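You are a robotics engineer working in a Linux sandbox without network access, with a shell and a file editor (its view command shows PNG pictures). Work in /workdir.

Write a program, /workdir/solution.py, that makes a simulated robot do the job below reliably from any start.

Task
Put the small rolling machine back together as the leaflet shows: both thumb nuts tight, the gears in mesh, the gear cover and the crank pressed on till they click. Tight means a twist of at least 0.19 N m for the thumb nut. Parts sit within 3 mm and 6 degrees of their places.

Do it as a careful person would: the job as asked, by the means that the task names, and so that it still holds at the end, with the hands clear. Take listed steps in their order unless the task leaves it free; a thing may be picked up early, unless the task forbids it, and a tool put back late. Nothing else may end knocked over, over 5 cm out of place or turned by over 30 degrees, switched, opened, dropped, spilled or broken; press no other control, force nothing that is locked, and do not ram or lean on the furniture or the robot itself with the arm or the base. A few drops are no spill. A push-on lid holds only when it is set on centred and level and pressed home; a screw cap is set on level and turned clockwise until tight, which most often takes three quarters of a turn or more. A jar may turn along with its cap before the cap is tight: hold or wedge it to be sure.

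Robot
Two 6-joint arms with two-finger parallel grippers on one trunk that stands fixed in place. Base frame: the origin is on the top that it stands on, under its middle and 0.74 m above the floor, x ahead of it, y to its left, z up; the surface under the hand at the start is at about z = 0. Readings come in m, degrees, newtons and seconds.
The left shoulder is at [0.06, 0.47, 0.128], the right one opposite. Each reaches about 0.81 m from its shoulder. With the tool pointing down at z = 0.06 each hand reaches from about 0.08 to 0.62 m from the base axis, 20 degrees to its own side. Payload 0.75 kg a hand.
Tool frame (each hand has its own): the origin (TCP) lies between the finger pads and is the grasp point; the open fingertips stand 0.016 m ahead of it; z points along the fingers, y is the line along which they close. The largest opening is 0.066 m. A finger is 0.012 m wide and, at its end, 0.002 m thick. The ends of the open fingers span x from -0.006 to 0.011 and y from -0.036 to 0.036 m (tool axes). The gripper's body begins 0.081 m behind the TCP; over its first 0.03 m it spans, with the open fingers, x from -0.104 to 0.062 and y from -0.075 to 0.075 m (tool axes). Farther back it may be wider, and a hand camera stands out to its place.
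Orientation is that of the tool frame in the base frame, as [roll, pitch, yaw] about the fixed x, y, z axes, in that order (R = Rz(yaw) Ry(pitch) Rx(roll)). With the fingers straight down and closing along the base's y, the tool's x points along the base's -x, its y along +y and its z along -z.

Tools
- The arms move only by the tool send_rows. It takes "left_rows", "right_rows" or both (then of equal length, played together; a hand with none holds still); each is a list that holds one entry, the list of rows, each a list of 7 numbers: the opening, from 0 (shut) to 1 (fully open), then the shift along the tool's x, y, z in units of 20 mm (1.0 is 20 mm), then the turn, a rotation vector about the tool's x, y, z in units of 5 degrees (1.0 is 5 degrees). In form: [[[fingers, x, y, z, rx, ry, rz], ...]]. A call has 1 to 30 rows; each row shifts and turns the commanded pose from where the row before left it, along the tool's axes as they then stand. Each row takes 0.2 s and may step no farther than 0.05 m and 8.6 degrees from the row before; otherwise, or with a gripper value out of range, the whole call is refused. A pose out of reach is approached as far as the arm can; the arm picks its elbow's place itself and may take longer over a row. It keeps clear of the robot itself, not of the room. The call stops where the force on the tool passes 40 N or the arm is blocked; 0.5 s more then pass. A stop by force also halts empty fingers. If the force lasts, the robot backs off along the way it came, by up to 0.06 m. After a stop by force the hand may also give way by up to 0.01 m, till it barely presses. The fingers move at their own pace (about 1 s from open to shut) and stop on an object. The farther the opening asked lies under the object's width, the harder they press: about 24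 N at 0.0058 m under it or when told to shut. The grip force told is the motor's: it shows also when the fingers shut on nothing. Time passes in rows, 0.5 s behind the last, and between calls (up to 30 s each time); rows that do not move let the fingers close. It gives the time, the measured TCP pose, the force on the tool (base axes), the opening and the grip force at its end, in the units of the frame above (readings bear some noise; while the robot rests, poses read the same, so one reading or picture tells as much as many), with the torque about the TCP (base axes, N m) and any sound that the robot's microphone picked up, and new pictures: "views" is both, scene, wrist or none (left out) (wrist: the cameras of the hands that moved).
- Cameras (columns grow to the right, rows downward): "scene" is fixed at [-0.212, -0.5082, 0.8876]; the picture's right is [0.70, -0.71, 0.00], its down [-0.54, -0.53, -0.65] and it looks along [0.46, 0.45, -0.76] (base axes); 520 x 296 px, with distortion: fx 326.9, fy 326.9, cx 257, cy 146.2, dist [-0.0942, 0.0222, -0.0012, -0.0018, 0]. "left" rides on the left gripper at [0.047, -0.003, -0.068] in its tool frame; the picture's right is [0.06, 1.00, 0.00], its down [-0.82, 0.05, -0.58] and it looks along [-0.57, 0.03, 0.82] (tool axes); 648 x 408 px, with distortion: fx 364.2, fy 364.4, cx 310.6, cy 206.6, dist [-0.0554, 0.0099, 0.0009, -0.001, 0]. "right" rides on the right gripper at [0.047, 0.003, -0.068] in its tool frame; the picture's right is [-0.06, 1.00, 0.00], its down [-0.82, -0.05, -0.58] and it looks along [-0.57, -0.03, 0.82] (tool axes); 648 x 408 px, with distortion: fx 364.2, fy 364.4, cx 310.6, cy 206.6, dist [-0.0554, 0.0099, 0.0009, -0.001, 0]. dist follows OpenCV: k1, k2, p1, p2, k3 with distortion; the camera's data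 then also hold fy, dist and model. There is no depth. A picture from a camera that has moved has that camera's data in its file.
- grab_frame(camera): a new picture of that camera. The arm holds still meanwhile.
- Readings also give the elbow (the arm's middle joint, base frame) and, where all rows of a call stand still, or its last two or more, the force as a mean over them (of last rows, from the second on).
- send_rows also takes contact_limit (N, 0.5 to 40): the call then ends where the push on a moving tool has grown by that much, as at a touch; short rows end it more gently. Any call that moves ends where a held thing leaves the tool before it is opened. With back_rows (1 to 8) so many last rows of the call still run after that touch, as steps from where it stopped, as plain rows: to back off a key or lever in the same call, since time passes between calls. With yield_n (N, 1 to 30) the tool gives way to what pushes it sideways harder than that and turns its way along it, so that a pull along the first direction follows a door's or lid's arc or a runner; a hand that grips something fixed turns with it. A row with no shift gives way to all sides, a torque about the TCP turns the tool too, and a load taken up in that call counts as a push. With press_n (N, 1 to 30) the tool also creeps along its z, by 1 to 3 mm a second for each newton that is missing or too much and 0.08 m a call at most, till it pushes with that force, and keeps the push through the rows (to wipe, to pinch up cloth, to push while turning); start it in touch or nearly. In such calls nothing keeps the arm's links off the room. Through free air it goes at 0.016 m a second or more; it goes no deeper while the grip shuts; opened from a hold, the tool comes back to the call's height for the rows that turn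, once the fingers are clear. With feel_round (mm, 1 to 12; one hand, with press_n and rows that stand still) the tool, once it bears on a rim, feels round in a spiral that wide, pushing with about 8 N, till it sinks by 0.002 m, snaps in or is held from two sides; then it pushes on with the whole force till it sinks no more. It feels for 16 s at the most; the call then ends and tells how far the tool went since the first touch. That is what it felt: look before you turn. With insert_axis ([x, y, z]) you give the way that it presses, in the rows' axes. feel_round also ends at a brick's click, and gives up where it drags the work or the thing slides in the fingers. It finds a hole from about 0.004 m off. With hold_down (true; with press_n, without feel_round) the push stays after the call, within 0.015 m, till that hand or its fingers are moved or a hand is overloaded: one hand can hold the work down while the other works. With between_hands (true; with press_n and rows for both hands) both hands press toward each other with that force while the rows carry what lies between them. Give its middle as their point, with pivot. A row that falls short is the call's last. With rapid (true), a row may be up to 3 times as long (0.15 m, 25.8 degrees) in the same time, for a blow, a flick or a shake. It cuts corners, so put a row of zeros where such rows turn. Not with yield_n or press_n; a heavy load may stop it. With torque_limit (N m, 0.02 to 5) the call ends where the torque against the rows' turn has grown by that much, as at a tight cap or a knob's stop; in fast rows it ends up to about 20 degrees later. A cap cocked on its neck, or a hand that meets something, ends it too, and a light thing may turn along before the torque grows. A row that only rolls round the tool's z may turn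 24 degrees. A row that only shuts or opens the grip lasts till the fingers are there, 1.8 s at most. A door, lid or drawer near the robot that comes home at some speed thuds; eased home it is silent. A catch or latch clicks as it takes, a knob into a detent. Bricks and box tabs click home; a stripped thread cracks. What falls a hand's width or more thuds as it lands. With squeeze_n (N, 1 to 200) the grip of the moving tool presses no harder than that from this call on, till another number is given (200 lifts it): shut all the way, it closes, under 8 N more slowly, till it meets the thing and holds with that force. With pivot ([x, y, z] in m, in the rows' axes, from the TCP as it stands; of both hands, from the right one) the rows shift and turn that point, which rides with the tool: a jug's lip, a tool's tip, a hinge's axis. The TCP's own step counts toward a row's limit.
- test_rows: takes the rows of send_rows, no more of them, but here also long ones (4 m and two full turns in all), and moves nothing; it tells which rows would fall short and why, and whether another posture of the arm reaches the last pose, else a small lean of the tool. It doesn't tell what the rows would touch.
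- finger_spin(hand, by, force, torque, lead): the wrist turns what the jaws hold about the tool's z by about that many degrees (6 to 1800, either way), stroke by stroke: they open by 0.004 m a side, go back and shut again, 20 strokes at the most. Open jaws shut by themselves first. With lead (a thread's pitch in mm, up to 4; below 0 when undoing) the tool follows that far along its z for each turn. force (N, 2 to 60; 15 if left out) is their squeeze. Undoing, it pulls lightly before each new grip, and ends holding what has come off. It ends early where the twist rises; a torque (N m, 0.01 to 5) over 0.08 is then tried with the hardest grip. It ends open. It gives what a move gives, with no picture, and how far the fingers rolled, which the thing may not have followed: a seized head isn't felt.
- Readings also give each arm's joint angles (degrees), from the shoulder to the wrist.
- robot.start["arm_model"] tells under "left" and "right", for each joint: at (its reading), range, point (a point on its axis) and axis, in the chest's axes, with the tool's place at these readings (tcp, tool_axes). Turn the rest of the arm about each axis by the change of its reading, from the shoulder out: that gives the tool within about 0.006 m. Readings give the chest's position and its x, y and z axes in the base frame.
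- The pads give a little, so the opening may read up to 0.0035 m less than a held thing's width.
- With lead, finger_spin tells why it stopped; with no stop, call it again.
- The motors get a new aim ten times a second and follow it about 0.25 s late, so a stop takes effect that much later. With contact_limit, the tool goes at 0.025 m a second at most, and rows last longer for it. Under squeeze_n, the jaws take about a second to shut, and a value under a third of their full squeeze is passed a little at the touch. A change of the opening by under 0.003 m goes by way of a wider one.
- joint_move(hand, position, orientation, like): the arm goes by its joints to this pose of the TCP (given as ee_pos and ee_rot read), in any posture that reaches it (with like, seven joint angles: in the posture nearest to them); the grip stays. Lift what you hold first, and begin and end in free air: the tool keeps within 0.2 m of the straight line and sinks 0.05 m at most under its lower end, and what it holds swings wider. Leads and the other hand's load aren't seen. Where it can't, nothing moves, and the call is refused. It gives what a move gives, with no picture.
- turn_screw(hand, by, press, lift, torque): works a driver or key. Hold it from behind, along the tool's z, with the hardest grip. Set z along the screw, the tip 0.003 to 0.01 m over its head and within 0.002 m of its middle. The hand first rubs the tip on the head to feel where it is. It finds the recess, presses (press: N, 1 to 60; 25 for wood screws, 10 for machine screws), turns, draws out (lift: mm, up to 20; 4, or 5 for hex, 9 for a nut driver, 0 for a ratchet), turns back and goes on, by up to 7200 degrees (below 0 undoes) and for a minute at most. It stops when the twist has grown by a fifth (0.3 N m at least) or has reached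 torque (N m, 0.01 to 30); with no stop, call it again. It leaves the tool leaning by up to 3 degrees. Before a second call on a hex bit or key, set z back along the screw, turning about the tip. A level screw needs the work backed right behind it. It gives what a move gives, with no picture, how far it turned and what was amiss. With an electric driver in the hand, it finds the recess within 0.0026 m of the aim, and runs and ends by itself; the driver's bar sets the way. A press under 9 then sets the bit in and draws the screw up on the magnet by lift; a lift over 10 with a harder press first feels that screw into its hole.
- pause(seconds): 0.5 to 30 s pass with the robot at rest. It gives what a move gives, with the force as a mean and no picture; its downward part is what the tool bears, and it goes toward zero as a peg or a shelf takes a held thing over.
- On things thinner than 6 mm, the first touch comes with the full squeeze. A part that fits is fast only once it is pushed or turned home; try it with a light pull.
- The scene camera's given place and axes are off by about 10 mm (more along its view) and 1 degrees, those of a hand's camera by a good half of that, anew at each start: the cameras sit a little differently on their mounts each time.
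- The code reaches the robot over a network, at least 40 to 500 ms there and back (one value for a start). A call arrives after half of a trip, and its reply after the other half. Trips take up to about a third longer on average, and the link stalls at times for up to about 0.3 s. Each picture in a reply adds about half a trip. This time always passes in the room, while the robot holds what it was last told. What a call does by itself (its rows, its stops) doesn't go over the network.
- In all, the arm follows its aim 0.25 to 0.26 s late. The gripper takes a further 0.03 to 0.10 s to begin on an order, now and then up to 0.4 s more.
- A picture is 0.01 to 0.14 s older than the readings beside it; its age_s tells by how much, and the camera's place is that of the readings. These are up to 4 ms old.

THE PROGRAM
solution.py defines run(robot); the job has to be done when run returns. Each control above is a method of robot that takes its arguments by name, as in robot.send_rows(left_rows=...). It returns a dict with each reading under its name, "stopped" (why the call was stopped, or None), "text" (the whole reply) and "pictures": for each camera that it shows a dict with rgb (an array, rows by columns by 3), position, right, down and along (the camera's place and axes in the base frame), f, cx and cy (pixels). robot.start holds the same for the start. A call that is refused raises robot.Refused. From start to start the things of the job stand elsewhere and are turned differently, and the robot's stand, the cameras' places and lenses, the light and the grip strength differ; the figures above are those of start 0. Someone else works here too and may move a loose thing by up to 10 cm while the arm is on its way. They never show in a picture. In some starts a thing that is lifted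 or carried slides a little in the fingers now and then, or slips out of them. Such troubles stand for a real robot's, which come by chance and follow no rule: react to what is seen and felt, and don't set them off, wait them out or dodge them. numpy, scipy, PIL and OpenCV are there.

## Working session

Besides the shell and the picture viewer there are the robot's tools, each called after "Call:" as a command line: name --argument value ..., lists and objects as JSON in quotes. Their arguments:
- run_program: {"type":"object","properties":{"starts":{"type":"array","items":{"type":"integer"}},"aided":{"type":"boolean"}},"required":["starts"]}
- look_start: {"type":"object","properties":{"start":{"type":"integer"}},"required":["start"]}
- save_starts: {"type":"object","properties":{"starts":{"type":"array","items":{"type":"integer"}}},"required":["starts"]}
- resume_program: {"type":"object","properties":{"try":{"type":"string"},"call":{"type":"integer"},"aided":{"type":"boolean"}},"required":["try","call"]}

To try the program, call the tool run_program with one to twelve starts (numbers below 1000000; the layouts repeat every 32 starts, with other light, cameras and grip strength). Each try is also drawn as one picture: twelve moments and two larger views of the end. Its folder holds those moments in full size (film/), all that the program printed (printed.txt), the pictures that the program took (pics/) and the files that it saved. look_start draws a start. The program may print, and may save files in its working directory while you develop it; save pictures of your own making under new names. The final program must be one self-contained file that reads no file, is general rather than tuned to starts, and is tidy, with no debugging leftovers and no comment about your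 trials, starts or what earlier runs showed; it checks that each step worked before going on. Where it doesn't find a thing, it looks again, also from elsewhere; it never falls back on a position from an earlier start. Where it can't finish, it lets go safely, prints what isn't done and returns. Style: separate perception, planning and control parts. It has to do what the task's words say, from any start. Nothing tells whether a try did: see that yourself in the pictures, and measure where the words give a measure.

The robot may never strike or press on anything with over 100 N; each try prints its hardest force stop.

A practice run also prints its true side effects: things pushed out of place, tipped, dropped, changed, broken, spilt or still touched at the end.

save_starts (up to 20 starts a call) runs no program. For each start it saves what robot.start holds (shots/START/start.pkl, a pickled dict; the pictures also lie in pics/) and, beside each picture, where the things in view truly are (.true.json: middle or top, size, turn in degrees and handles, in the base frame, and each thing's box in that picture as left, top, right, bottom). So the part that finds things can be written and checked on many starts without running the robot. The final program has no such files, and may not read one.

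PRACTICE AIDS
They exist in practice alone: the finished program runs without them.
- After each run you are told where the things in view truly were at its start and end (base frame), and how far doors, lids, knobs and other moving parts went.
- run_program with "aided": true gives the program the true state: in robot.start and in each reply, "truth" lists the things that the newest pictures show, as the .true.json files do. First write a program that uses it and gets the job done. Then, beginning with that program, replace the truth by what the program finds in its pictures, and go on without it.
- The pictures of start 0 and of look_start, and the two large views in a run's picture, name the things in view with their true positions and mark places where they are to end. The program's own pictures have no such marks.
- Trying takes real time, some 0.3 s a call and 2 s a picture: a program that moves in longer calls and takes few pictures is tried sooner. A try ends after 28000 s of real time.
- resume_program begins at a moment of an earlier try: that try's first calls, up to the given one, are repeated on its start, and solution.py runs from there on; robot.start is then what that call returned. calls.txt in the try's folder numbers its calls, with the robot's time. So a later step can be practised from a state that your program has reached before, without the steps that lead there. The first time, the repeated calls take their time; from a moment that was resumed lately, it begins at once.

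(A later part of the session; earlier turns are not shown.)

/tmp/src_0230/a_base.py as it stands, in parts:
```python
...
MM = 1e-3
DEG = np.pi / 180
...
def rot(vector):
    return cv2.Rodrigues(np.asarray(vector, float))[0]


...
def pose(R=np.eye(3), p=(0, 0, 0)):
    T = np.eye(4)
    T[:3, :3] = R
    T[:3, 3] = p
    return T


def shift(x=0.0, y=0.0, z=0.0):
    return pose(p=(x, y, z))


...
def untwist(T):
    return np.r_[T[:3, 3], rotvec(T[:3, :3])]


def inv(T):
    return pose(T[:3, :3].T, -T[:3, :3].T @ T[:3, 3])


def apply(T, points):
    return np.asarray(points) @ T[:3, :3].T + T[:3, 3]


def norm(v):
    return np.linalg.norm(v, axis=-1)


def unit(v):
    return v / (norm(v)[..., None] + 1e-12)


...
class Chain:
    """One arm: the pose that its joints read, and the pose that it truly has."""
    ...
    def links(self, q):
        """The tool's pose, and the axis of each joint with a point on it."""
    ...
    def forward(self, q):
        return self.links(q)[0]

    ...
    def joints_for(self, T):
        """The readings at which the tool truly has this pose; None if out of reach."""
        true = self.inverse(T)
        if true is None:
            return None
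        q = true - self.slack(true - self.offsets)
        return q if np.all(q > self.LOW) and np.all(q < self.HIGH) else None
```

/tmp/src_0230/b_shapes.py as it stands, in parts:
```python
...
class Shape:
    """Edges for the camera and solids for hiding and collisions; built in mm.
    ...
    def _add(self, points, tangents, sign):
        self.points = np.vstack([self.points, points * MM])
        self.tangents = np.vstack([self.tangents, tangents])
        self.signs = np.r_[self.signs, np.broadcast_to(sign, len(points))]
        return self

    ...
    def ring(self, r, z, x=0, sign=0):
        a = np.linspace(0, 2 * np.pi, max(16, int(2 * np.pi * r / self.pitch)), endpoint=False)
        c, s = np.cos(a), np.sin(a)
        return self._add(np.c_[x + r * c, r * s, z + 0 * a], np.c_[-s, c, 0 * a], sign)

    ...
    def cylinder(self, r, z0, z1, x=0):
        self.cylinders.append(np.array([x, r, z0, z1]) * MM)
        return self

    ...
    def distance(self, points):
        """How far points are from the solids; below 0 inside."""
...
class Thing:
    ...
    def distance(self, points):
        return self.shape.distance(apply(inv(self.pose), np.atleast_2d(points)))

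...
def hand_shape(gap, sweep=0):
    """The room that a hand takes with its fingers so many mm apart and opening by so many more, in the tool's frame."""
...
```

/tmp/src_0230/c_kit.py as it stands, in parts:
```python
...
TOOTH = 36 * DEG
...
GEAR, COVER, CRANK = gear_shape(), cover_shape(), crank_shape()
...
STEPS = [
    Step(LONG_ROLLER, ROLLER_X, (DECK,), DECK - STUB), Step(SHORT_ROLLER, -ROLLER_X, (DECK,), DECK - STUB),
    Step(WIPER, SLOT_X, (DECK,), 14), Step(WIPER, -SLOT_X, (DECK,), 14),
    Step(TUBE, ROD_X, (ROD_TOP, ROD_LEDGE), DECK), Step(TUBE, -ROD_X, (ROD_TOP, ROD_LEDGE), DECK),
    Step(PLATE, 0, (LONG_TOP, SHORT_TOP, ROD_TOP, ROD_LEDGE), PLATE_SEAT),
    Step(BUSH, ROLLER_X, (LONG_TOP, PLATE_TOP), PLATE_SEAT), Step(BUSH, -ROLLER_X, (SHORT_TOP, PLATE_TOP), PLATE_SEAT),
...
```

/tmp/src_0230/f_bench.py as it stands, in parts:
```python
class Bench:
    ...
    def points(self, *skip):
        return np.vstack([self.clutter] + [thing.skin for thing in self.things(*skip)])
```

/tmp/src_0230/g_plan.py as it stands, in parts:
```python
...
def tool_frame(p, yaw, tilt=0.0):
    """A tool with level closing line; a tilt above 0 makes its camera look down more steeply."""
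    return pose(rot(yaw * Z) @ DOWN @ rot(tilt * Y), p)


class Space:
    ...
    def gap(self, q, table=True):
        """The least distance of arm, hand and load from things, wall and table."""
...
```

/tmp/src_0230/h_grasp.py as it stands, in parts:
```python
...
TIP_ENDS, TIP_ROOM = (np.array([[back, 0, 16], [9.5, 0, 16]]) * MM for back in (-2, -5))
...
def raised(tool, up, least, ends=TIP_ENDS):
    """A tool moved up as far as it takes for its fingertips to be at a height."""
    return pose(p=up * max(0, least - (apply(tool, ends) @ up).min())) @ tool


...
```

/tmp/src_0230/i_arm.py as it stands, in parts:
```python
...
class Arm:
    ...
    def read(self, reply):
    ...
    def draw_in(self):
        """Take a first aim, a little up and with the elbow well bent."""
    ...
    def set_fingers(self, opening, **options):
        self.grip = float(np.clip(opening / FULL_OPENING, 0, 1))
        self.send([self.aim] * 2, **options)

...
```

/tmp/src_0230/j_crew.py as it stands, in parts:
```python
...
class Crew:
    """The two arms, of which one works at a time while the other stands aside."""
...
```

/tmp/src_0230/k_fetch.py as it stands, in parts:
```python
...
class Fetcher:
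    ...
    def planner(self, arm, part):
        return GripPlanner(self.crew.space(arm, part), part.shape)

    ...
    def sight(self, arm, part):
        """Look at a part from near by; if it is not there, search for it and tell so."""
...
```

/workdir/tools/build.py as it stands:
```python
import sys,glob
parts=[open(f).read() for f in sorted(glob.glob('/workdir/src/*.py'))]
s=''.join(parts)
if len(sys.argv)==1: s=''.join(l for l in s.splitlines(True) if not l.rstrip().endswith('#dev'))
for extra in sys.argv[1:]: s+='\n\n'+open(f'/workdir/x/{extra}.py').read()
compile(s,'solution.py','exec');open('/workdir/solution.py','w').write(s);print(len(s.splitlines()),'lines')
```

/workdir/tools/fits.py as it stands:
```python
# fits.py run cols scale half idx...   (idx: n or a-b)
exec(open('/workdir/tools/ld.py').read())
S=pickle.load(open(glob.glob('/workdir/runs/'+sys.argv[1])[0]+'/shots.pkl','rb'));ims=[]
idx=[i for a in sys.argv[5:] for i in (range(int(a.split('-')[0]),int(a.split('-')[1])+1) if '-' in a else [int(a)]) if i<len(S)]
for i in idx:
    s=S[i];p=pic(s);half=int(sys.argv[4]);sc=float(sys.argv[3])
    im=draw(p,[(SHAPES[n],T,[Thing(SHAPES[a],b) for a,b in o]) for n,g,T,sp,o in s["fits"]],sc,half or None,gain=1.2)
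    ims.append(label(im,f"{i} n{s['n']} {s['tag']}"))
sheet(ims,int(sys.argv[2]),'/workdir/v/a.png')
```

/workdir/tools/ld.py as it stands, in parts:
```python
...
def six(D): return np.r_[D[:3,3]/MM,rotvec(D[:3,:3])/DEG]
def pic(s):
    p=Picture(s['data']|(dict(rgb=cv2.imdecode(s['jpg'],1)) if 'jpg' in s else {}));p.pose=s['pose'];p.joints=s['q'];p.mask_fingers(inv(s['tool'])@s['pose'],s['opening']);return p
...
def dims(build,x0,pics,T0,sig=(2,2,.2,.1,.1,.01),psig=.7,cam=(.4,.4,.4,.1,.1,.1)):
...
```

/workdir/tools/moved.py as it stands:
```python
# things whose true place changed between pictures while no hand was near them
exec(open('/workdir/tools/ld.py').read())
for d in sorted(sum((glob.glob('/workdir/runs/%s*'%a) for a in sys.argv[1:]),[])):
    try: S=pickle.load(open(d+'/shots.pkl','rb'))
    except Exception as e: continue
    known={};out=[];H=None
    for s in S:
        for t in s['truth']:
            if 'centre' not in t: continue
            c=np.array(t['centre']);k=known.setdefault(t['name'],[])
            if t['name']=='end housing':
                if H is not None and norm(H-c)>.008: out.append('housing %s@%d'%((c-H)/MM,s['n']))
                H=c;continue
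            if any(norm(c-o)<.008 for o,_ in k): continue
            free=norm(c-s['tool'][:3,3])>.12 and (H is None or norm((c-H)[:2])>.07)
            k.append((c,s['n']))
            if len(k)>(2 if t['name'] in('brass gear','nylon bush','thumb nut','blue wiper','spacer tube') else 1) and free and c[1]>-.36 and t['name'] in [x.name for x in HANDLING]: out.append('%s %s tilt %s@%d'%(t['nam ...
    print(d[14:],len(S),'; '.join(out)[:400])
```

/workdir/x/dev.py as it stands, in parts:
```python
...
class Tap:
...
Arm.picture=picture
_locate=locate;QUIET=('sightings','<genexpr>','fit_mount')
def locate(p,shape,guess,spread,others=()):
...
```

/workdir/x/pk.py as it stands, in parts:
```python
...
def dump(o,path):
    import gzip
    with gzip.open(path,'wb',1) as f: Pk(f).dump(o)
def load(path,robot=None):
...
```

```bash
cd /workdir && cat > /tmp/t1.py <<'E'
exec(open('/workdir/tools/ld.py').read())
job,n,tr=load('/workdir/runs/048_start25/state_709.gz');crew=job.crew;b=job.bench;f=job.fetcher
print(six(b.machine.pose),job.done,[(p.shape.name,six(p.pose)) for p in b.parts])
goal=job.goal(STEPS[job.done]);print(six(goal.pose),goal.rise)
part=[p for p in b.parts if p.shape is GEAR][0]
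pl=f.planner(crew.left,part)
for pinch,tilt,tool in pl.tools[:7]:
    tool=raised(tool,Z,pinch.tips*MM,TIP_ROOM)
    sp=pl.spaces[pinch]
    print(round(tilt/DEG),[ (lambda q: None if q is None else round(sp.gap(q,table=False)/MM,1))(sp.chain.joints_for(goal.pose@s@tool)) for s in GEAR.spins])
E
python /tmp/t1.py; awk '$1>=380 && $1<=452' runs/048_start25/log.txt | cut -c1-200
```

```text
[297.08 112.5    0.42  -0.1    0.28 -75.18] 11 [('brass gear', array([185.91,  85.93,   0.  ,   0.  ,   0.  ,  -4.78])), ('gear cover', array([ 210.27, -114.07,    0.  ,    0.  ,    0.  ,  144.89])), ('brass gear', array([192.6 ,  92.81,   0.  ,   0.  ,   0.  ,  30.96])), ('crank', array([254.38, 433.06,   0.  ,   0.  ,   0.  , 133.71]))]
[301.11  99.71 150.38  -0.1    0.28 -75.18] 0.041
0 [np.float64(4.6), np.float64(3.1), np.float64(-2.8), np.float64(-2.5), np.float64(4.5), np.float64(4.6), np.float64(4.5), np.float64(-2.5), np.float64(-2.8), np.float64(3.1)]
9 [np.float64(5.1), np.float64(4.7), np.float64(-2.5), np.float64(-2.5), np.float64(4.8), np.float64(4.8), np.float64(4.8), np.float64(-2.5), np.float64(-2.5), np.float64(4.7)]
-9 [np.float64(5.1), np.float64(4.0), np.float64(-3.0), np.float64(-2.3), np.float64(5.3), np.float64(5.4), np.float64(5.3), np.float64(-2.3), np.float64(-3.0), np.float64(4.0)]
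18 [np.float64(5.4), np.float64(5.3), np.float64(-1.2), np.float64(-2.5), np.float64(4.5), np.float64(5.2), np.float64(4.5), np.float64(-2.5), np.float64(-1.2), np.float64(5.3)]
-18 [np.float64(5.3), np.float64(2.7), np.float64(-3.2), np.float64(-0.5), np.float64(5.4), np.float64(5.5), np.float64(5.4), np.float64(-0.5), np.float64(-3.2), np.float64(2.7)]
24 [np.float64(5.5), np.float64(5.3), np.float64(-1.1), np.float64(-2.5), np.float64(3.5), np.float64(5.5), np.float64(3.5), np.float64(-2.5), np.float64(-1.1), np.float64(5.3)]
-24 [np.float64(5.3), np.float64(1.9), np.float64(-3.2), np.float64(0.5), np.float64(5.2), np.float64(5.3), np.float64(5.2), np.float64(0.5), np.float64(-3.2), np.float64(1.9)]
383    trk 76 see_machine machine6 0.69 86 [ 0.  -0.6 -0.1 -0.1 -0.2  0.1]
383 CHECK side plate 0.93 [ 0.42  0.02 -0.01  0.21  0.03 -0.24] 124
383 STATE step 7 nylon bush clock 661 wall 485 cpu 31
383 plans nylon bush ['1.9', 'inf']
383 plans nylon bush ['4.9', '4.7', '4.5']
386    loc 77 sees nylon bush 0.92 98 [-0.4 -0.3 -1.4  0.2  0.1  0. ]
389    loc 78 sees nylon bush 0.92 96 [ 0.1 -0.8 -0.7  0.  -0.2  0. ]
393 pick left nylon bush tilt 9 lean 0 [ 0.3  -0.12  0.8  -0.2   0.26 -0.27] open 0.0198 32.7 [-0.6  0.6  4.1]
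395    trk 79 see_load nylon bush 0.95 72 [ 0.4 -0.1 -0.2  0.1 -0.6 -0. ]
395 inspection [0. 0. 0.] cost 0.49
397    trk 80 see_load nylon bush 0.77 70 [-0.   0.1  0.1  0.   0.   0. ]
397    trk 80 see_machine machine7 0.91 171 [-0.1  0.5  0.5 -0.  -0.  -0.1]
400    hover [  0.01   0.52 187.26   0.02   0.03  -0.03] [ 1.5 -2.6  0.7]
401    PECK 183 0 [  0.19   0.43 178.94   0.11  -0.27   0.04] [ 2.4 -4.6  0.1]
402    on [ -0.33   0.84 174.92   0.21  -0.07   0.05] [ 0.6 -2.3  1. ]
405    hover [ -0.37  -0.1  145.04   0.01   0.02   0.04] [ 0.1 -1.6 -1.1]
406    PECK 142 0 [ -0.89  -0.26 137.06  -0.09  -0.08   0.03] [ 0.8 -3.1  0.9]
407    on [  0.31   1.59 136.6    0.31  -0.29  -0.03] [ 1.  -1.4  1.2]
408    seat 3 [  0.6    0.82 135.53   0.11  -0.39   0.02] [ 0.8 -1.1  5.6]
414    trk 81 see_machine machine7 0.6 340 [ 0.4 -0.8 -0.1 -0.2 -0.2 -0.2]
414 CHECK nylon bush 0.90 [ 0.79  0.59 -0.64  0.17  0.44  0.  ] 46
414 STATE step 8 nylon bush clock 722 wall 537 cpu 39
414 plans nylon bush ['4.4', '5.4', '4.5']
417    loc 82 sees nylon bush 0.96 97 [ 1.  -0.2 -0.5  0.2  0.   0. ]
420    loc 83 sees nylon bush 0.95 98 [-0.5  0.7 -0.   0.1  0.   0. ]
430 pick left nylon bush tilt -36 lean 0 [-1.53 -0.13 -0.42 -0.05 -0.35 -0.06] open 0.0195 33.2 [-1.1 -1.1  1.4]
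432    trk 84 see_load nylon bush 0.92 76 [ 0.  -0.2  0.1 -0.2  0.1  0. ]
432 inspection [0. 0. 0.] cost 1.25
434    trk 85 see_load nylon bush 0.8 99 [-0.1  0.  -0.   0.   0.1 -0. ]
434    trk 85 see_machine machine8 0.78 162 [-0.6  0.7 -0.4  0.2  0.2  0.5]
438    hover [  0.08  -0.25 171.42   0.     0.01  -0.16] [ 1.2 -1.   0.9]
439    PECK 167 0 [ -0.43   0.08 164.09   0.34  -0.1   -0.25] [0.8 0.2 1.4]
440    on [  0.01  -0.56 162.04  -0.06  -0.17  -0.12] [ 0.4 -0.2  1.3]
442    hover [  0.18  -0.38 143.88   0.23  -0.05   0.  ] [ 0.4 -0.4  1.2]
443    PECK 142 0 [  0.17  -0.18 140.22   0.4   -0.27  -0.33] [ 0.  -0.5  1.4]
444    on [  0.28   0.23 137.12   0.24  -0.34  -0.02] [-0.1 -0.6  2. ]
445    seat 3 [  1.3   -0.38 135.66   0.25  -0.45  -0.3 ] [-0.2  0.5  4.8]
451    trk 86 see_machine machine8 0.65 450 [-0.3 -1.1  0.6 -0.2  0.4  0.1]
451 CHECK nylon bush 0.94 [-0.08  0.32 -0.96  0.04  0.35  0.  ] 42
451 STATE step 9 thumb nut clock 787 wall 598 cpu 45
451 plans thumb nut ['1.0', '3.1']
451 plans thumb nut ['0.7', '4.3']
```

```bash
cd /workdir && sed -i "s/QUIET=('sightings','<genexpr>','fit_mount')/QUIET=('sightings','<genexpr>','fit_mount','confirm','resting_fits','<listcomp>')/" x/dev.py && cat > /tmp/t1.py <<'E'
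exec(open('/workdir/tools/ld.py').read())
S=pickle.load(open('/workdir/runs/048_start24/shots.pkl','rb'))
job,n,tr=load('/workdir/runs/048_start24/state_1000.gz');crew=job.crew;b=job.bench;f=job.fetcher
a=crew.right
s=S[147];print(s['q']/DEG,six(s['tool']),s['tool'][:3,:3],a.chain.offsets/DEG)
T=a.chain.forward(s['q']);h=hand_shape(29)
for dz in (0,-.01,-.02,-.03):
    c=apply(shift(z=dz)@T,h.corners);print(dz,[round(t.distance(c).min()/MM) for t in b.fixtures[:3]],c[norm(c[:,:2]-[.06,-.47]).argmin()]/MM,c[norm(c[:,:2]).argmin()]/MM)
E
python /tmp/t1.py; ls runs/048_start24/film | head -20; cat x/e17.py | head -40
```

```text
[116.45  -6.79 149.35 -40.23  67.26 -35.38] [ 101.04 -288.45   46.21  167.76    0.24   64.41] [[ 0.74  0.    0.67]
 [ 0.   -1.   -0.  ]
 [ 0.67  0.01 -0.74]] [ 0.47 -0.15  0.3  -0.37 -1.18 -1.21]
0 [164, 580, 48] [  65.99 -366.27  115.51] [  22.61 -210.58  109.7 ]
-0.01 [164, 579, 41] [  65.99 -366.27  105.51] [  22.61 -210.58   99.7 ]
-0.02 [164, 578, 37] [  65.99 -366.27   95.51] [  22.61 -210.58   89.7 ]
-0.03 [164, 578, 35] [  65.99 -366.27   85.51] [  22.61 -210.58   79.7 ]
00_0s.png
01_47s.png
02_106s.png
03_177s.png
04_283s.png
05_438s.png
06_601s.png
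07_789s.png
08_976s.png
09_1213s.png
10_1491s.png
11_1811s.png
def run(robot):
    crew=Crew(Tap(robot));out=[];rng=np.random.default_rng(1)
    for arm in (crew.right,crew.left): arm.draw_in()
    for arm in crew.arms:
        arm.set_fingers(.041);T0=arm.chain.forward(arm.aim);n=0
        while n<350:
            a=rng.uniform(-1.6,1.6);r=rng.uniform(.05,.17);p=np.array([r*np.cos(a),r*np.sin(a),rng.choice([.02,.02,.06,.15,.25])])
            T=tool_frame(p,rng.uniform(-np.pi,np.pi),rng.uniform(-50,50)*DEG);q=arm.chain.joints_for(T)
            A=shift(.15*np.cos(a),.15*np.sin(a))@T;qa=arm.chain.joints_for(A)
            if q is None or qa is None or np.abs(q-qa).max()>60*DEG: continue
            g=hand_shape(41).distance(apply(inv(T),Thing(MAST,np.eye(4)).skin)).min()
            if not -.01<g<.045: continue
            n+=1;P=[arm.chain.forward(arm.aim+(qa-arm.aim)*i/8) for i in range(9)]+[T]
            rows=[np.r_[arm.grip,(s:=untwist(inv(A)@B))[:3]/.02,s[3:]/(5*DEG)].tolist() for A,B in zip(P,P[1:])]
            try: t=robot.test_rows(**{arm.side+'_rows':[rows]})['text']
            except robot.Refused as e: t='REF'+str(e)
            out.append((arm.side,q,T,g,t))
    pickle.dump(out,open('mast.pkl','wb'))
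```

View /workdir/runs/048_start24/film.png

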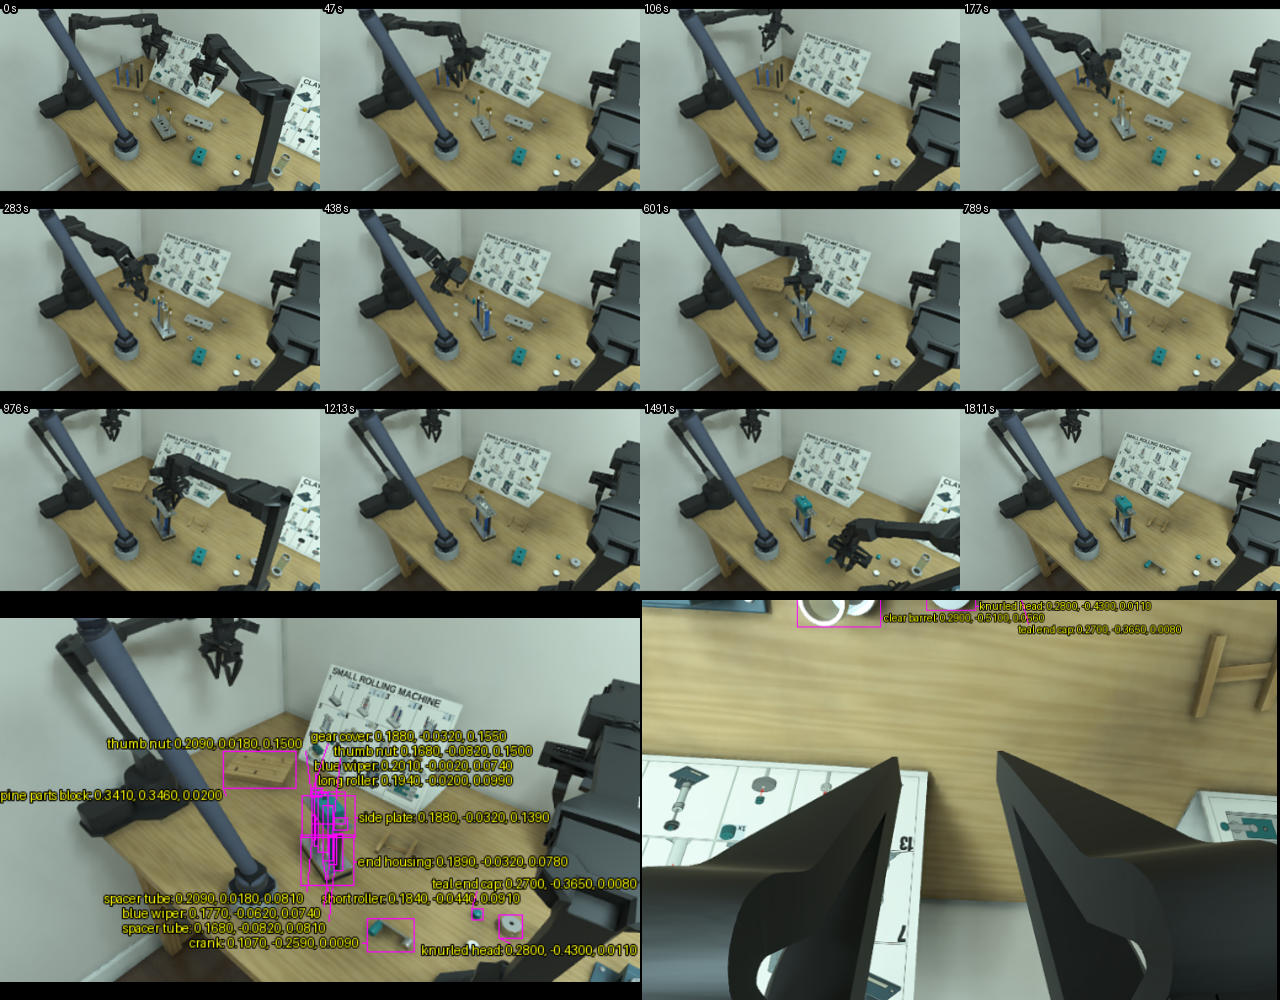

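```bash
cd /workdir && cat > x/e18.py <<'E'
def run(robot):
    crew=Crew(Tap(robot));out=[];rng=np.random.default_rng(1)
    for arm in (crew.right,crew.left): arm.draw_in()
    for arm in crew.arms:
        arm.set_fingers(.041);n=0;h=hand_shape(41)
        while n<400:
            a=rng.uniform(-2.4,.6)*arm.chain.sign;r=rng.uniform(.08,.3);u=np.array([np.cos(a),np.sin(a),0]);p=arm.chain.shoulder*[1,1,0]+r*u+Z*rng.choice([.02,.02,.06,.15,.25])
            T=tool_frame(p,rng.uniform(-np.pi,np.pi),rng.uniform(-55,55)*DEG);q=arm.chain.joints_for(T)
            A=pose(p=.12*u)@T;qa=arm.chain.joints_for(A)
            if q is None or qa is None or np.abs(q-qa).max()>60*DEG: continue
            g=norm((apply(T,h.corners)-arm.chain.shoulder)[:,:2]).min()
            if not g<.16: continue
            n+=1;P=[arm.chain.forward(arm.aim+(qa-arm.aim)*i/8) for i in range(9)]+[T]
            rows=[np.r_[arm.grip,(s:=untwist(inv(A)@B))[:3]/.02,s[3:]/(5*DEG)].tolist() for A,B in zip(P,P[1:])]
            try: t=robot.test_rows(**{arm.side+'_rows':[rows]})['text']
            except robot.Refused as e: t='REF'+str(e)
            out.append((arm.side,q,T,g,t))
    pickle.dump(out,open('self.pkl','wb'))
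E
python tools/build.py pk dev e18
```

```text
2905 lines
```

Call:
run_program --starts '[24]' --aided true

```text
start 24: the program ran to its end; ended at 123 s after 804 calls; force stops 0; side effects: none; picture: runs/049_start24/film.png
truly, at the start (base frame, m): end housing middle [0.193, -0.032, 0.078], turned 66.0 degrees; long roller middle [0.348, 0.413, 0.093], turned -63.0 degrees; short roller middle [0.375, 0.36, 0.085], turned -63.0 degrees; side plate middle [0.329, -0.135, 0.015], turned -78.0 degrees; blue wiper middle [0.286, 0.382, 0.066], turned -63.0 degrees; spacer tube middle [0.402, 0.306, 0.075], turned -63.0 degrees; nylon bush middle [0.228, 0.179, 0.007], turned -113.0 degrees; brass gear middle [0.319, 0.033, 0.005], turned -1.0 degrees; blue wiper middle [0.312, 0.328, 0.066], turned -63.0 degrees; spacer tube middle [0.339, 0.275, 0.075], turned -63.0 degrees; nylon bush middle [0.177, 0.13, 0.007], turned -174.0 degrees; brass gear middle [0.415, 0.163, 0.005], turned 61.0 degrees; thumb nut middle [0.425, -0.225, 0.009], turned -125.0 degrees; thumb nut middle [0.221, -0.161, 0.009], turned -39.0 degrees; gear cover middle [0.164, -0.242, 0.013], turned 14.0 degrees; crank middle [0.31, 0.154, 0.018], turned -100.0 degrees
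truly, at the end (base frame, m): end housing middle [0.193, -0.032, 0.078], turned 66.0 degrees; long roller middle [0.348, 0.413, 0.093], turned -63.0 degrees; short roller middle [0.375, 0.36, 0.085], turned -63.0 degrees; side plate middle [0.329, -0.135, 0.015], turned -78.0 degrees; blue wiper middle [0.286, 0.382, 0.066], turned -63.0 degrees; spacer tube middle [0.402, 0.306, 0.075], turned -63.0 degrees; nylon bush middle [0.228, 0.179, 0.007], turned -113.0 degrees; brass gear middle [0.319, 0.033, 0.005], turned -1.0 degrees; blue wiper middle [0.312, 0.328, 0.066], turned -63.0 degrees; spacer tube middle [0.339, 0.275, 0.075], turned -63.0 degrees; nylon bush middle [0.177, 0.13, 0.007], turned -174.0 degrees; brass gear middle [0.415, 0.163, 0.005], turned 61.0 degrees; thumb nut middle [0.425, -0.225, 0.009], turned -125.0 degrees; thumb nut middle [0.221, -0.161, 0.009], turned -39.0 degrees; gear cover middle [0.164, -0.242, 0.013], turned 14.0 degrees; crank middle [0.31, 0.154, 0.018], turned -100.0 degrees
```

```bash
cd /workdir && cat > /tmp/t1.py <<'E'
exec(open('/workdir/tools/ld.py').read())
import collections
D=pickle.load(open('/workdir/runs/049_start24/self.pkl','rb'))
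print(collections.Counter(re.sub(r'[\d.]+','#',t)[:150] for *_,t in D).most_common(8))
h=hand_shape(41);sk=h.skin
import matplotlib;matplotlib.use('Agg');import matplotlib.pyplot as plt
fig,ax=plt.subplots(1,3,figsize=(18,6))
for side,q,T,g,t in D:
    ch=Chain(side,(.06,.47*(1 if side=='left' else -1),.128))
    bad='row 9' in t and 'body' in t
    if 'body' in t and not bad or ('short' in t and not bad): continue
    P=apply(T,sk)-ch.shoulder*[1,1,0];r=norm(P[:,:2]);k=r.argmin()
    ax[0].plot(r[k]/MM,P[k,2]/MM,'r.' if bad else 'g.')
    lo=P[:,2]<.17;r2=np.where(lo,r,9);k=r2.argmin()
    _,axes,j=ch.links(q);crook=j[0]+rot(-0.195*axes[1])@(j[2]-j[0])
    line=np.vstack([np.linspace(j[0],crook,30)]);gu=h.distance(apply(inv(T),line)).min()
    ax[1].plot(min(r2[k],.25)/MM,gu/MM,'r.' if bad else 'g.')
    ax[2].plot(q[2]/DEG,q[4]/DEG,'r.' if bad else 'g.')
plt.savefig('/workdir/v/a.png',dpi=70)
E
python /tmp/t1.py
```

```text
[('every row is in reach', 562), ("left hand would fall short: row # (row #: the arm would meet the robot's body; short by # m and # degrees; no clear posture reaches the last pose from", 111), ("right hand would fall short: row # (row #: the arm would meet the robot's body; short by # m and # degrees; no clear posture reaches the last pose fro", 98), ("right hand would fall short: row #, #, #, #, # (row #: the arm would meet the robot's body; short by # m and # degrees; another posture of the arm rea", 9), ("left hand would fall short: row #, #, # (row #: the arm would meet the robot's body; short by # m and # degrees; another posture of the arm reaches th", 4), ("left hand would fall short: row #, #, #, # (row #: the arm would meet the robot's body; short by # m and # degrees; another posture of the arm reaches", 3), ("left hand would fall short: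 row #, #, #, #, # (row #: the arm would meet the robot's body; short by # m and # degrees; another posture of the arm reac", 3), ("right hand would fall short: row #, #, #, # (row #: the arm would meet the robot's body; short by # m and # degrees; another posture of the arm reache", 3)]Traceback (most recent call last):
  File "/tmp/t1.py", line 6, in <module>
    import matplotlib;matplotlib.use('Agg');import matplotlib.pyplot as plt
    ^^^^^^^^^^^^^^^^^
ModuleNotFoundError: No module named 'matplotlib'
```

```bash
cd /workdir && cat > /tmp/t1.py <<'E'
exec(open('/workdir/tools/ld.py').read())
D=pickle.load(open('/workdir/runs/049_start24/self.pkl','rb'))
h=hand_shape(41);sk=h.skin;rows=[]
for side,q,T,g,t in D:
    ch=Chain(side,(.06,.47*(1 if side=='left' else -1),.128))
    bad='short: row 9 ' in t
    if 'short' in t and not bad: continue
    _,axes,j=ch.links(q);crook=j[0]+rot(-0.195*axes[1])@(j[2]-j[0])
    gu=h.distance(apply(inv(T),np.linspace(j[0],crook,30))).min()
    gs=[h.distance(apply(inv(T),np.linspace(j[0]*[1,1,0],j[0]*[1,1,0]+z*Z,30))).min() for z in (.06,.1,.128,.16)]
    rows.append([bad,gu,*gs,g])
R=np.array(rows);bad=R[:,0]>0
for k in range(1,7):
    x=R[:,k]/MM;print(k,'bad max',np.sort(x[bad])[-6:].round(),'good below that',np.sum(x[~bad]<x[bad].max()),'of',(~bad).sum(),'good min',x[~bad].min().round())
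im=np.full((800,800,3),255,np.uint8)
for r in R: cv2.circle(im,(int(r[4]/MM*4),800-int(r[1]/MM*4)),3,(0,0,255) if r[0] else (0,160,0),-1)
cv2.imwrite('/workdir/v/a.png',im)
E
python /tmp/t1.py
```

```text
1 bad max [109. 111. 115. 121. 122. 129.] good below that 224 of 562 good min 44.0
2 bad max [105. 105. 106. 108. 111. 112.] good below that 69 of 562 good min 75.0
3 bad max [102. 103. 104. 106. 108. 110.] good below that 115 of 562 good min 48.0
4 bad max [100. 102. 102. 103. 106. 108.] good below that 127 of 562 good min 43.0
5 bad max [100. 102. 102. 103. 106. 108.] good below that 166 of 562 good min 32.0
6 bad max [100. 102. 102. 103. 106. 108.] good below that 294 of 562 good min 5.0
```

```bash
cd /workdir && cat > /tmp/t1.py <<'E'
exec(open('/workdir/tools/ld.py').read())
D=pickle.load(open('/workdir/runs/049_start24/self.pkl','rb'))
h=hand_shape(41);sk=h.skin;P=[];bad=[];gu=[]
for side,q,T,g,t in D:
    s=1 if side=='left' else -1;ch=Chain(side,(.06,.47*s,.128));b='short: row 9 ' in t
    if 'short' in t and not b: continue
    p=(apply(T,sk)-ch.shoulder*[1,1,0])*[1,-s,1];P.append(p[np.argsort(norm(p-[0,0,.06]))[:500]]);bad.append(b)
    _,axes,j=ch.links(q);crook=j[0]+rot(-0.195*axes[1])@(j[2]-j[0]);gu.append(h.distance(apply(inv(T),np.linspace(j[0],crook,30))).min())
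P=np.array(P);bad=np.array(bad);gu=np.array(gu);res=[]
def dist(sh): return sh.distance(P.reshape(-1,3)).reshape(len(P),-1).min(1)
cyl={(R,H):dist(Shape('').cylinder(R,0,H)) for R in (60,70,80,90,100) for H in (60,80,100,120,140,160,180)}
box={(a,b,H):dist(Shape('').box(a,b,0,H)) for a in (50,70,85,100) for b in (50,70,85,100) for H in (20,50,75)}
for k,d in cyl.items():
  for k2,d2 in list(box.items())+[(None,9)]:
    for ru in (0,.04,.05):
        x=np.minimum(np.minimum(d,d2),gu-ru);m=np.sort(x[bad])[-2];res.append((int(np.sum(x[~bad]<m)),k,k2,ru,round(m/MM,1),round(x[bad].max()/MM,1)))
for r in sorted(res,key=lambda r:r[0])[:8]: print(r)
for r in sorted([r for r in res if r[2] is None],key=lambda r:r[0])[:5]: print(r)
E
python /tmp/t1.py
```

```text
(18, (100, 80), (100, 70, 75), 0.05, np.float64(4.2), np.float64(6.9))
(22, (100, 60), (50, 70, 75), 0.04, np.float64(13.4), np.float64(22.3))
(22, (100, 60), (70, 70, 75), 0.04, np.float64(12.9), np.float64(22.3))
(24, (60, 60), (85, 50, 20), 0, np.float64(45.2), np.float64(52.4))
(24, (90, 80), (100, 50, 50), 0.04, np.float64(14.2), np.float64(20.5))
(24, (90, 80), (100, 70, 50), 0.04, np.float64(12.6), np.float64(13.6))
(25, (100, 60), (50, 85, 75), 0.04, np.float64(13.4), np.float64(14.5))
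(25, (100, 80), (100, 85, 75), 0.04, np.float64(4.2), np.float64(12.4))
(32, (70, 60), None, 0, np.float64(43.6), np.float64(52.4))
(33, (100, 80), None, 0.04, np.float64(11.1), np.float64(12.4))
(34, (90, 60), None, 0.04, np.float64(23.4), np.float64(23.6))
(36, (60, 60), None, 0, np.float64(52.3), np.float64(52.4))
(39, (90, 80), None, 0.04, np.float64(20.0), np.float64(20.5))
```

```bash
cd /workdir && awk '$1>=906 && $1<=985' runs/048_start18/log.txt | grep -v -E "confirm|resting_fits" | cut -c1-150; python tools/moved.py 048_start18 2>&1 | tail -12 | cut -c1-200
```

```text
907 retook aim [ 0.34 -0.07  0.14 -0.43 -0.04  0.58] [ 0.34 -0.02  0.08 -0.19 -0.01  0.14]
908    loc 174 sees brass gear 0.97 105 [-0.9 -2.8 -1.8  0.1  0.  -0.3]
911    loc 175 sees brass gear 0.94 105 [ 0.4 -0.5 -1.9 -0.   0.1  0.1]
915 pick left brass gear tilt 0 lean 0 [-0.14 -0.6   0.22  0.05 -0.21  0.05] open 0.0277 32.2 [ 0.6 -0.2  0. ]
917    trk 176 see_load brass gear 0.75 96 [ 3.4  0.2 -4.7  0.  -0.8  0.2]
917 inspection [0. 0. 0.] cost 0.80
919    trk 177 see_load brass gear 0.71 96 [-0.3  0.1  0.5  0.  -0.  -0.1]
919    trk 177 see_machine machine11 0.78 252 [-3.8  6.7  0.1  0.7  0.5 -4.1]
922    hover [ -0.08  -0.04 186.58   0.15   0.16   0.  ] [ 2.8 -3.6  1.8]
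923    PECK 183 0 [  0.22  -0.33 178.38   0.27   0.24  -0.02] [ 3.3 -4.4  1.3]
924    on [  0.74  -0.49 176.98   0.07   0.04  -0.06] [ 3.4 -3.7  2.4]
926 NOTE Trouble('the brass gear is stuck on its way down') @ descend:2545 < press_home:2569 < run:2483 < set_in:2723
926 inspection [0. 0. 0.] cost 0.79
928    trk 178 see_load brass gear 0.76 96 [-0.2  0.   0.4 -0.  -0.  -0. ]
928    trk 178 see_machine machine11 0.74 243 [-1.3  1.4 -0.   0.7  0.4  0.2]
931    hover [  0.3    0.02 185.76   0.08   0.14   0.  ] [ 2.3 -3.2  0.3]
932    PECK 183 0 [  0.4   -0.09 177.73   0.2    0.32  -0.01] [ 3.  -4.2  1.6]
933    on [  0.59  -0.28 177.65  -0.11  -0.07  -0.05] [ 1.9 -3.4  3.1]
935 NOTE Trouble('the brass gear is stuck on its way down') @ descend:2545 < press_home:2569 < run:2483 < set_in:2723
935 inspection [0. 0. 0.] cost 0.79
937    trk 179 see_load brass gear 0.68 96 [-0.1 -0.   0.3 -0.   0.  -0. ]
937    trk 179 see_machine machine11 0.77 245 [-1.3  2.   0.3  0.8  0.6 -0.1]
941    hover [  0.25  -0.26 184.52  -0.14  -0.06   0.09] [-0.1  1.1 -0.8]
942    PECK 183 0 [ -0.19  -0.39 179.4    0.08   0.23   0.03] [ 3.2 -3.4  0.8]
943    on [ -0.03  -0.36 177.72   0.08   0.12   0.1 ] [ 3.1 -3.6  2.6]
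945 NOTE Trouble('the brass gear is stuck on its way down') @ descend:2545 < press_home:2569 < run:2483 < set_in:2723
947    trk 180 see_load brass gear 0.72 95 [ 0.2 -0.  -0.3 -0.   0.   0.3]
952 put left brass gear tilt 1 lean 0 [220.   177.98   5.  ]
953 plans brass gear ['1.8', '5.6']
953 plans brass gear ['1.0', '8.2']
956    loc 181 sees brass gear 0.98 105 [-2.6  0.4 -1.8 -0.1  0.  -0.2]
959    loc 182 sees brass gear 0.72 105 [ 0.5 -0.3 -1.5  0.1  0.1  0.5]
962 pick left brass gear tilt 0 lean 0 [-0.84 -0.26 -0.25 -0.15  0.11 -0.12] open 0.0277 31.9 [0.2 0.3 5.7]
964    trk 183 see_load brass gear 0.68 96 [ 3.3  0.2 -4.7 -0.2 -0.6 -0.3]
964 inspection [0. 0. 0.] cost 0.80
966    trk 184 see_load brass gear 0.73 92 [-1.9 -0.1  3.  -0.1  0.8 -0.3]
966    trk 184 see_machine machine11 0.79 239 [-0.3  0.8 -0.1  0.4  0.2  0. ]
971    hover [ -0.16  -0.57 185.44  -0.13   0.11  -0.09] [ 2.4 -3.5  0. ]
972    PECK 183 0 [  0.31   0.45 179.19  -0.03  -0.1   -0.02] [ 2.3 -4.3  0.3]
973    on [  0.53   0.63 178.42   0.07  -0.21  -0.04] [ 2.1 -2.   0.9]
975    seat 3 [  0.21   0.63 147.14  -0.11  -0.04  -0.03] [ 2.3 -2.2 -1.4]
981    trk 185 see_machine machine11 0.85 461 [ 0.1 -0.5 -1.4 -0.1 -0.2 -0.1]
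981 CHECK brass gear 0.85 [ 0.41 -0.65 -0.46 -0.22  0.63 -0.64] 72
981 STATE step 12 brass gear clock 1907 wall 1724 cpu 272
981 plans brass gear ['1.8', '5.3']
984    loc 186 sees brass gear 1.0 105 [ 1.4 -3.3 -4.2  0.1 -0.  -0.1]
Traceback (most recent call last):
  File "/workdir/tools/moved.py", line 17, in <module>
    if len(k)>(2 if t['name'] in('brass gear','nylon bush','thumb nut','blue wiper','spacer tube') else 1) and free and c[1]>-.36 and t['name'] in [x.name for x in HANDLING]: out.append('%s %s tilt %s
                                                                                                                                                                    ^^^^^^^^
NameError: name 'HANDLING' is not defined
```

```bash
cd /workdir && python tools/fits.py 048_start18 3 3 85 175 176 177 183 184 186; grep -h -A1 "pick.*gear tilt" runs/04[068]*/log.txt | grep "trk" | cut -c1-90 | awk '{$1="";$2="";$3="";$4="";$5="";$6="";print}' | tr '\n' ';'
```

```text
      0.67 93 [-0.1 0.6 1.1 0.3 0.1 0.2];      0.7 95 [ 0. -0.2 -0.3 0.1 0.1 0.2];      0.71 93 [ 0.4 -1.4 0.4 0.3 -0. 0.6];      0.63 92 [-0.4 -0.3 0.3 0. -0.2 -0.1];      0.72 92 [ 0.5 0. -0.2 0.1 0.7 -0.2];      0.76 93 [-0.5 -1.3 0. -0.2 0. 0.1];      0.66 95 [ 0.6 0.1 -0.7 -0.1 1.3 -1. ];      0.71 93 [-0. -0.1 -0. 0.8 0.1 0.2];      0.59 93 [ 0. 0.1 0.7 0.2 -0.2 0.5];      0.58 93 [ 0.4 -0.3 -0.1 0.6 0.1 0.6];      0.77 95 [-1.3 -0.7 -2.5 0.3 -0.3 0.2];      0.62 93 [ 0.1 0.2 -0.4 -0.2 0.1 -1. ];      0.74 94 [ 1.4 -0.3 -1.6 0.1 0.2 0.2];      0.69 92 [ 0.3 -0.2 0.4 0.6 0.5 -0.2];      0.68 92 [-0. 0.1 0.6 0.8 0. 0.6];      0.76 93 [ 0.7 -0.6 -0.9 0.8 1. -0.2];      0.65 92 [ 0.1 -0.2 -0.3 -0.6 0. -0.8];      0.61 94 [ 0.2 -0.7 -0.4 0.9 0.2 0.9];      0.76 94 [ 0.4 -1.1 -1.9 0.5 0.2 0.2];      0.74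 92 [-0. -0. 0. 0. 0. 0.4];      0.69 92 [-0.3 0.2 0.2 -0.2 -0.2 -0. ];      0.71 93 [ 0.4 -0. -0.5 0.6 0.7 0.3];      0.8 92 [ 0.5 0.4 -0.4 -0.1 -0.1 -0.4];      0.58 94 [ 0.2 -0.6 -0.9 0.2 -0.1 0.1];      0.69 94 [ 0.7 -1.5 -1.8 -0.1 -0.2 0.1];      0.65 92 [ 0.1 0.2 0.4 -0.3 -0.2 0.4];      0.69 92 [-0. 0.1 0.1 0.1 -0.1 -0.3];      0.69 94 [ 0.5 -0.5 -0.3 0.7 0.2 -0. ];      0.75 96 [ 3.4 0.2 -4.7 0. -0.8 0.2];      0.68 96 [ 3.3 0.2 -4.7 -0.2 -0.6 -0.3];      0.77 93 [ 1.3 0.1 -0.8 0.1 0.2 -0.2];      0.73 94 [ 1.5 0.1 -1.9 -0.1 0.5 0.3];      0.89 94 [ 0.2 -0. -0.2 0.2 0.3 0.6];
```

View /workdir/v/a.png

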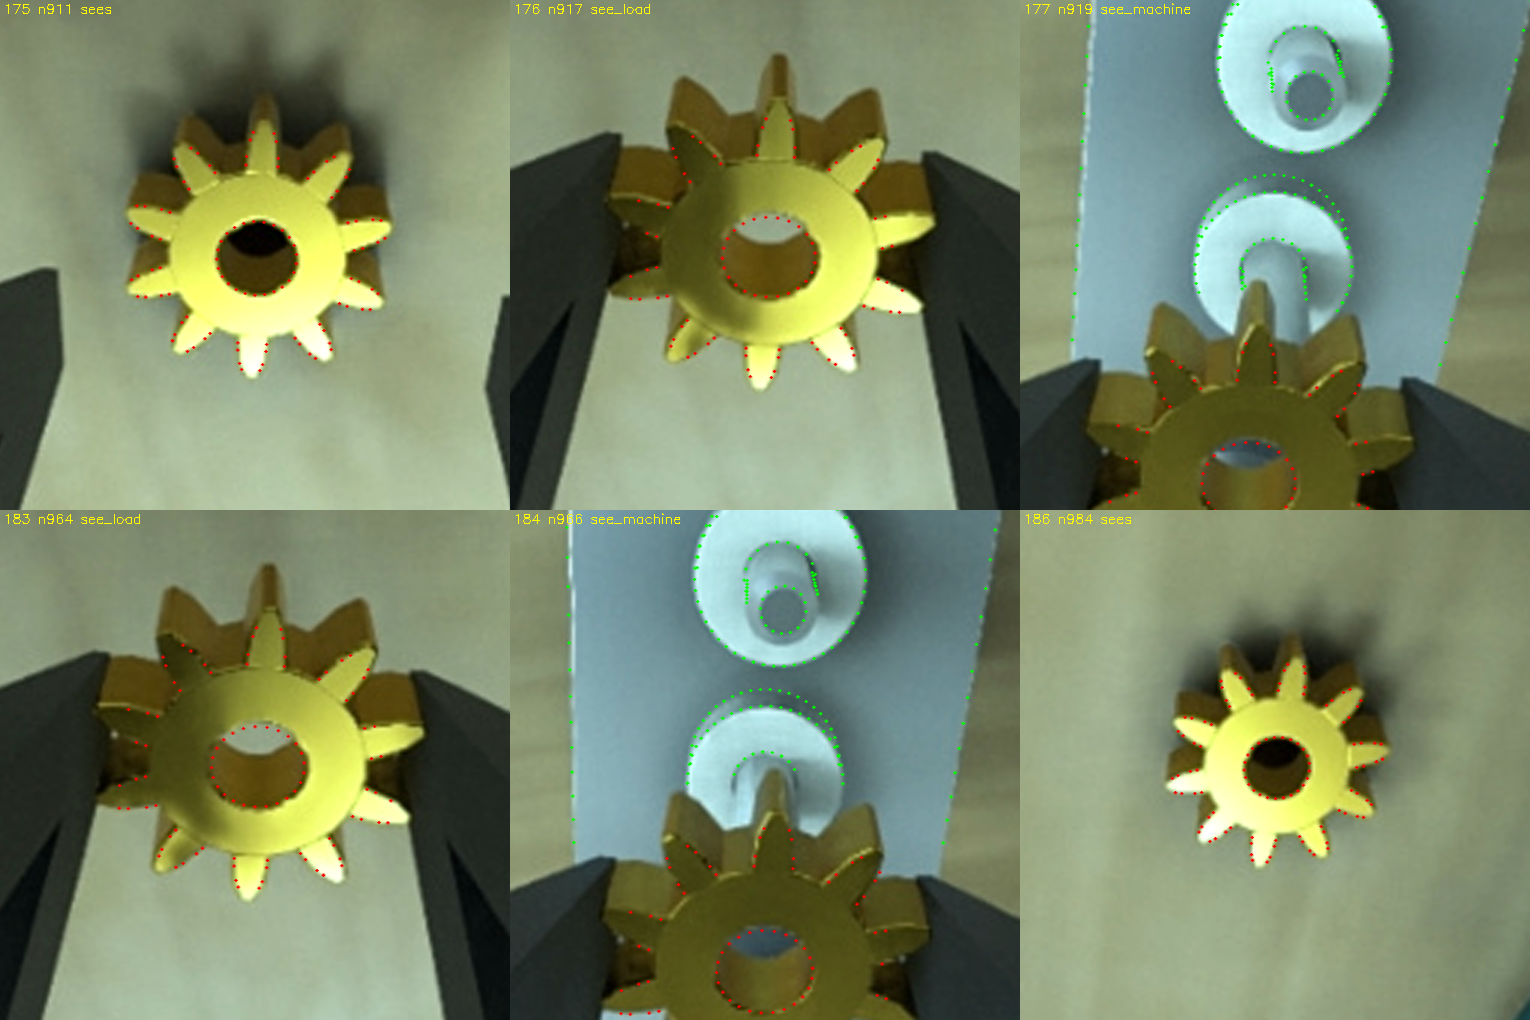

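```bash
cd /workdir && cat > /tmp/t1.py <<'E'
exec(open('/workdir/tools/ld.py').read())
def build(rb,rr,rt,w0,w1,w2):
    shape=Shape("brass gear",1.1,TOOTH,True).ring(4.4,10).cylinder(rr-.5,0,10)
    shape.points[:,:2]*=rb/4.4
    for k in range(10):
        R=rot(-k*TOOTH*Z)
        def add(p,t,z=10): shape._add(np.array([[*p,z]])@R,unit(np.array([[*t,0.]]))@R,0)
        add((rt,0),(0,1));
        for a in (-2.5,2.5): a=(18+a)*DEG;add((rr*np.cos(a),rr*np.sin(a)),(-np.sin(a),np.cos(a)))
        for s in (-1,1):
            for t in (.35,.7): add((9.7+2.8*t,s*(w0+(w1-w0)*t)),(2.8,s*(w1-w0)))
            for t in (.3,.65): add((12.5+2.5*t,s*(w1+(w2-w1)*t)),(2.5,s*(w2-w1)))
    return shape
out=[]
for d in sorted(glob.glob('/workdir/runs/04[068]*/shots.pkl'))[::2]:
    S=pickle.load(open(d,'rb'))
    for s in S:
        for n,g,T,sp,o in s['fits']:
            if n=='brass gear' and s['tag']=='sees' and norm(T[:3,3]-s['pose'][:3,3])<.15:
                if not out: print([t['size'] for t in s['truth'] if t['name']=='brass gear'])
                p=pic(s);sight=T[:3,3]-p.pose[:3,3];T=pose(p=-T[2,3]*sight/sight[2])@T
                out.append(0);dims(build,[4.4,9.5,15.2,1.7,1.62,.8],[p],T,sig=(1,1,.01,.1,.1,2),cam=(.01,)*6)
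E
python /tmp/t1.py | cut -c1-100
```

```text
[[0.03, 0.029, 0.01], [0.03, 0.029, 0.01]]
x [ 4.38  9.82 15.1   1.71  1.71  0.85] sd [0.02 0.03 0.03 0.05 0.04 0.05] sup [0.8] pose [236.57 13
x [ 4.47  9.74 14.96  1.69  1.47  0.78] sd [0.02 0.02 0.04 0.04 0.04 0.05] sup [0.87] pose [406.82  
x [ 4.56  9.5  14.71  1.48  1.32  0.37] sd [0.02 0.02 0.03 0.04 0.03 0.04] sup [0.99] pose [63.66 52
x [ 4.24  9.76 14.99  1.76  1.69  0.68] sd [0.02 0.03 0.04 0.05 0.04 0.06] sup [0.87] pose [ 408.84 
x [ 4.37  9.81 15.08  1.71  1.67  0.8 ] sd [0.02 0.02 0.04 0.05 0.04 0.05] sup [0.83] pose [118.58  
x [ 4.44  9.49 14.59  1.53  1.37  0.36] sd [0.02 0.02 0.04 0.05 0.04 0.05] sup [0.99] pose [466.61  
x [ 4.16  9.65 14.47  1.81  1.58  0.63] sd [0.02 0.03 0.06 0.05 0.04 0.06] sup [0.8] pose [ 510.03 -
x [ 4.58  9.64 14.85  1.54  1.4   0.5 ] sd [0.02 0.02 0.03 0.04 0.04 0.05] sup [0.99] pose [100.59 -
x [ 4.41  9.58 15.01  1.66  1.43  0.48] sd [0.02 0.02 0.05 0.04 0.04 0.05] sup [0.9] pose [383.07  2
x [ 4.45  9.96 15.13  1.93  1.45  0.89] sd [0.09 0.11 0.1  0.22 0.16 0.19] sup [0.15] pose [123.4  -
x [ 4.42  9.83 14.7   1.38  1.22  0.88] sd [0.12 0.12 0.17 0.32 0.2  0.24] sup [0.14] pose [ 122.3  
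x [ 4.26  9.72 14.87  1.82  1.66  0.61] sd [0.02 0.03 0.04 0.05 0.04 0.06] sup [0.89] pose [ 49.76 -
x [ 4.32  9.87 15.03  1.73  1.7   0.8 ] sd [0.02 0.02 0.04 0.05 0.04 0.05] sup [0.92] pose [354.05  
x [ 4.34  9.69 14.87  1.75  1.51  0.61] sd [0.02 0.03 0.04 0.05 0.04 0.06] sup [0.9] pose [ 446.31 -
x [ 4.43  9.54 14.59  1.6   1.4   0.45] sd [0.02 0.02 0.04 0.04 0.04 0.05] sup [0.99] pose [416.61 1
x [ 4.29  9.79 15.04  1.83  1.65  0.78] sd [0.02 0.03 0.04 0.05 0.04 0.06] sup [0.95] pose [318.66  
```

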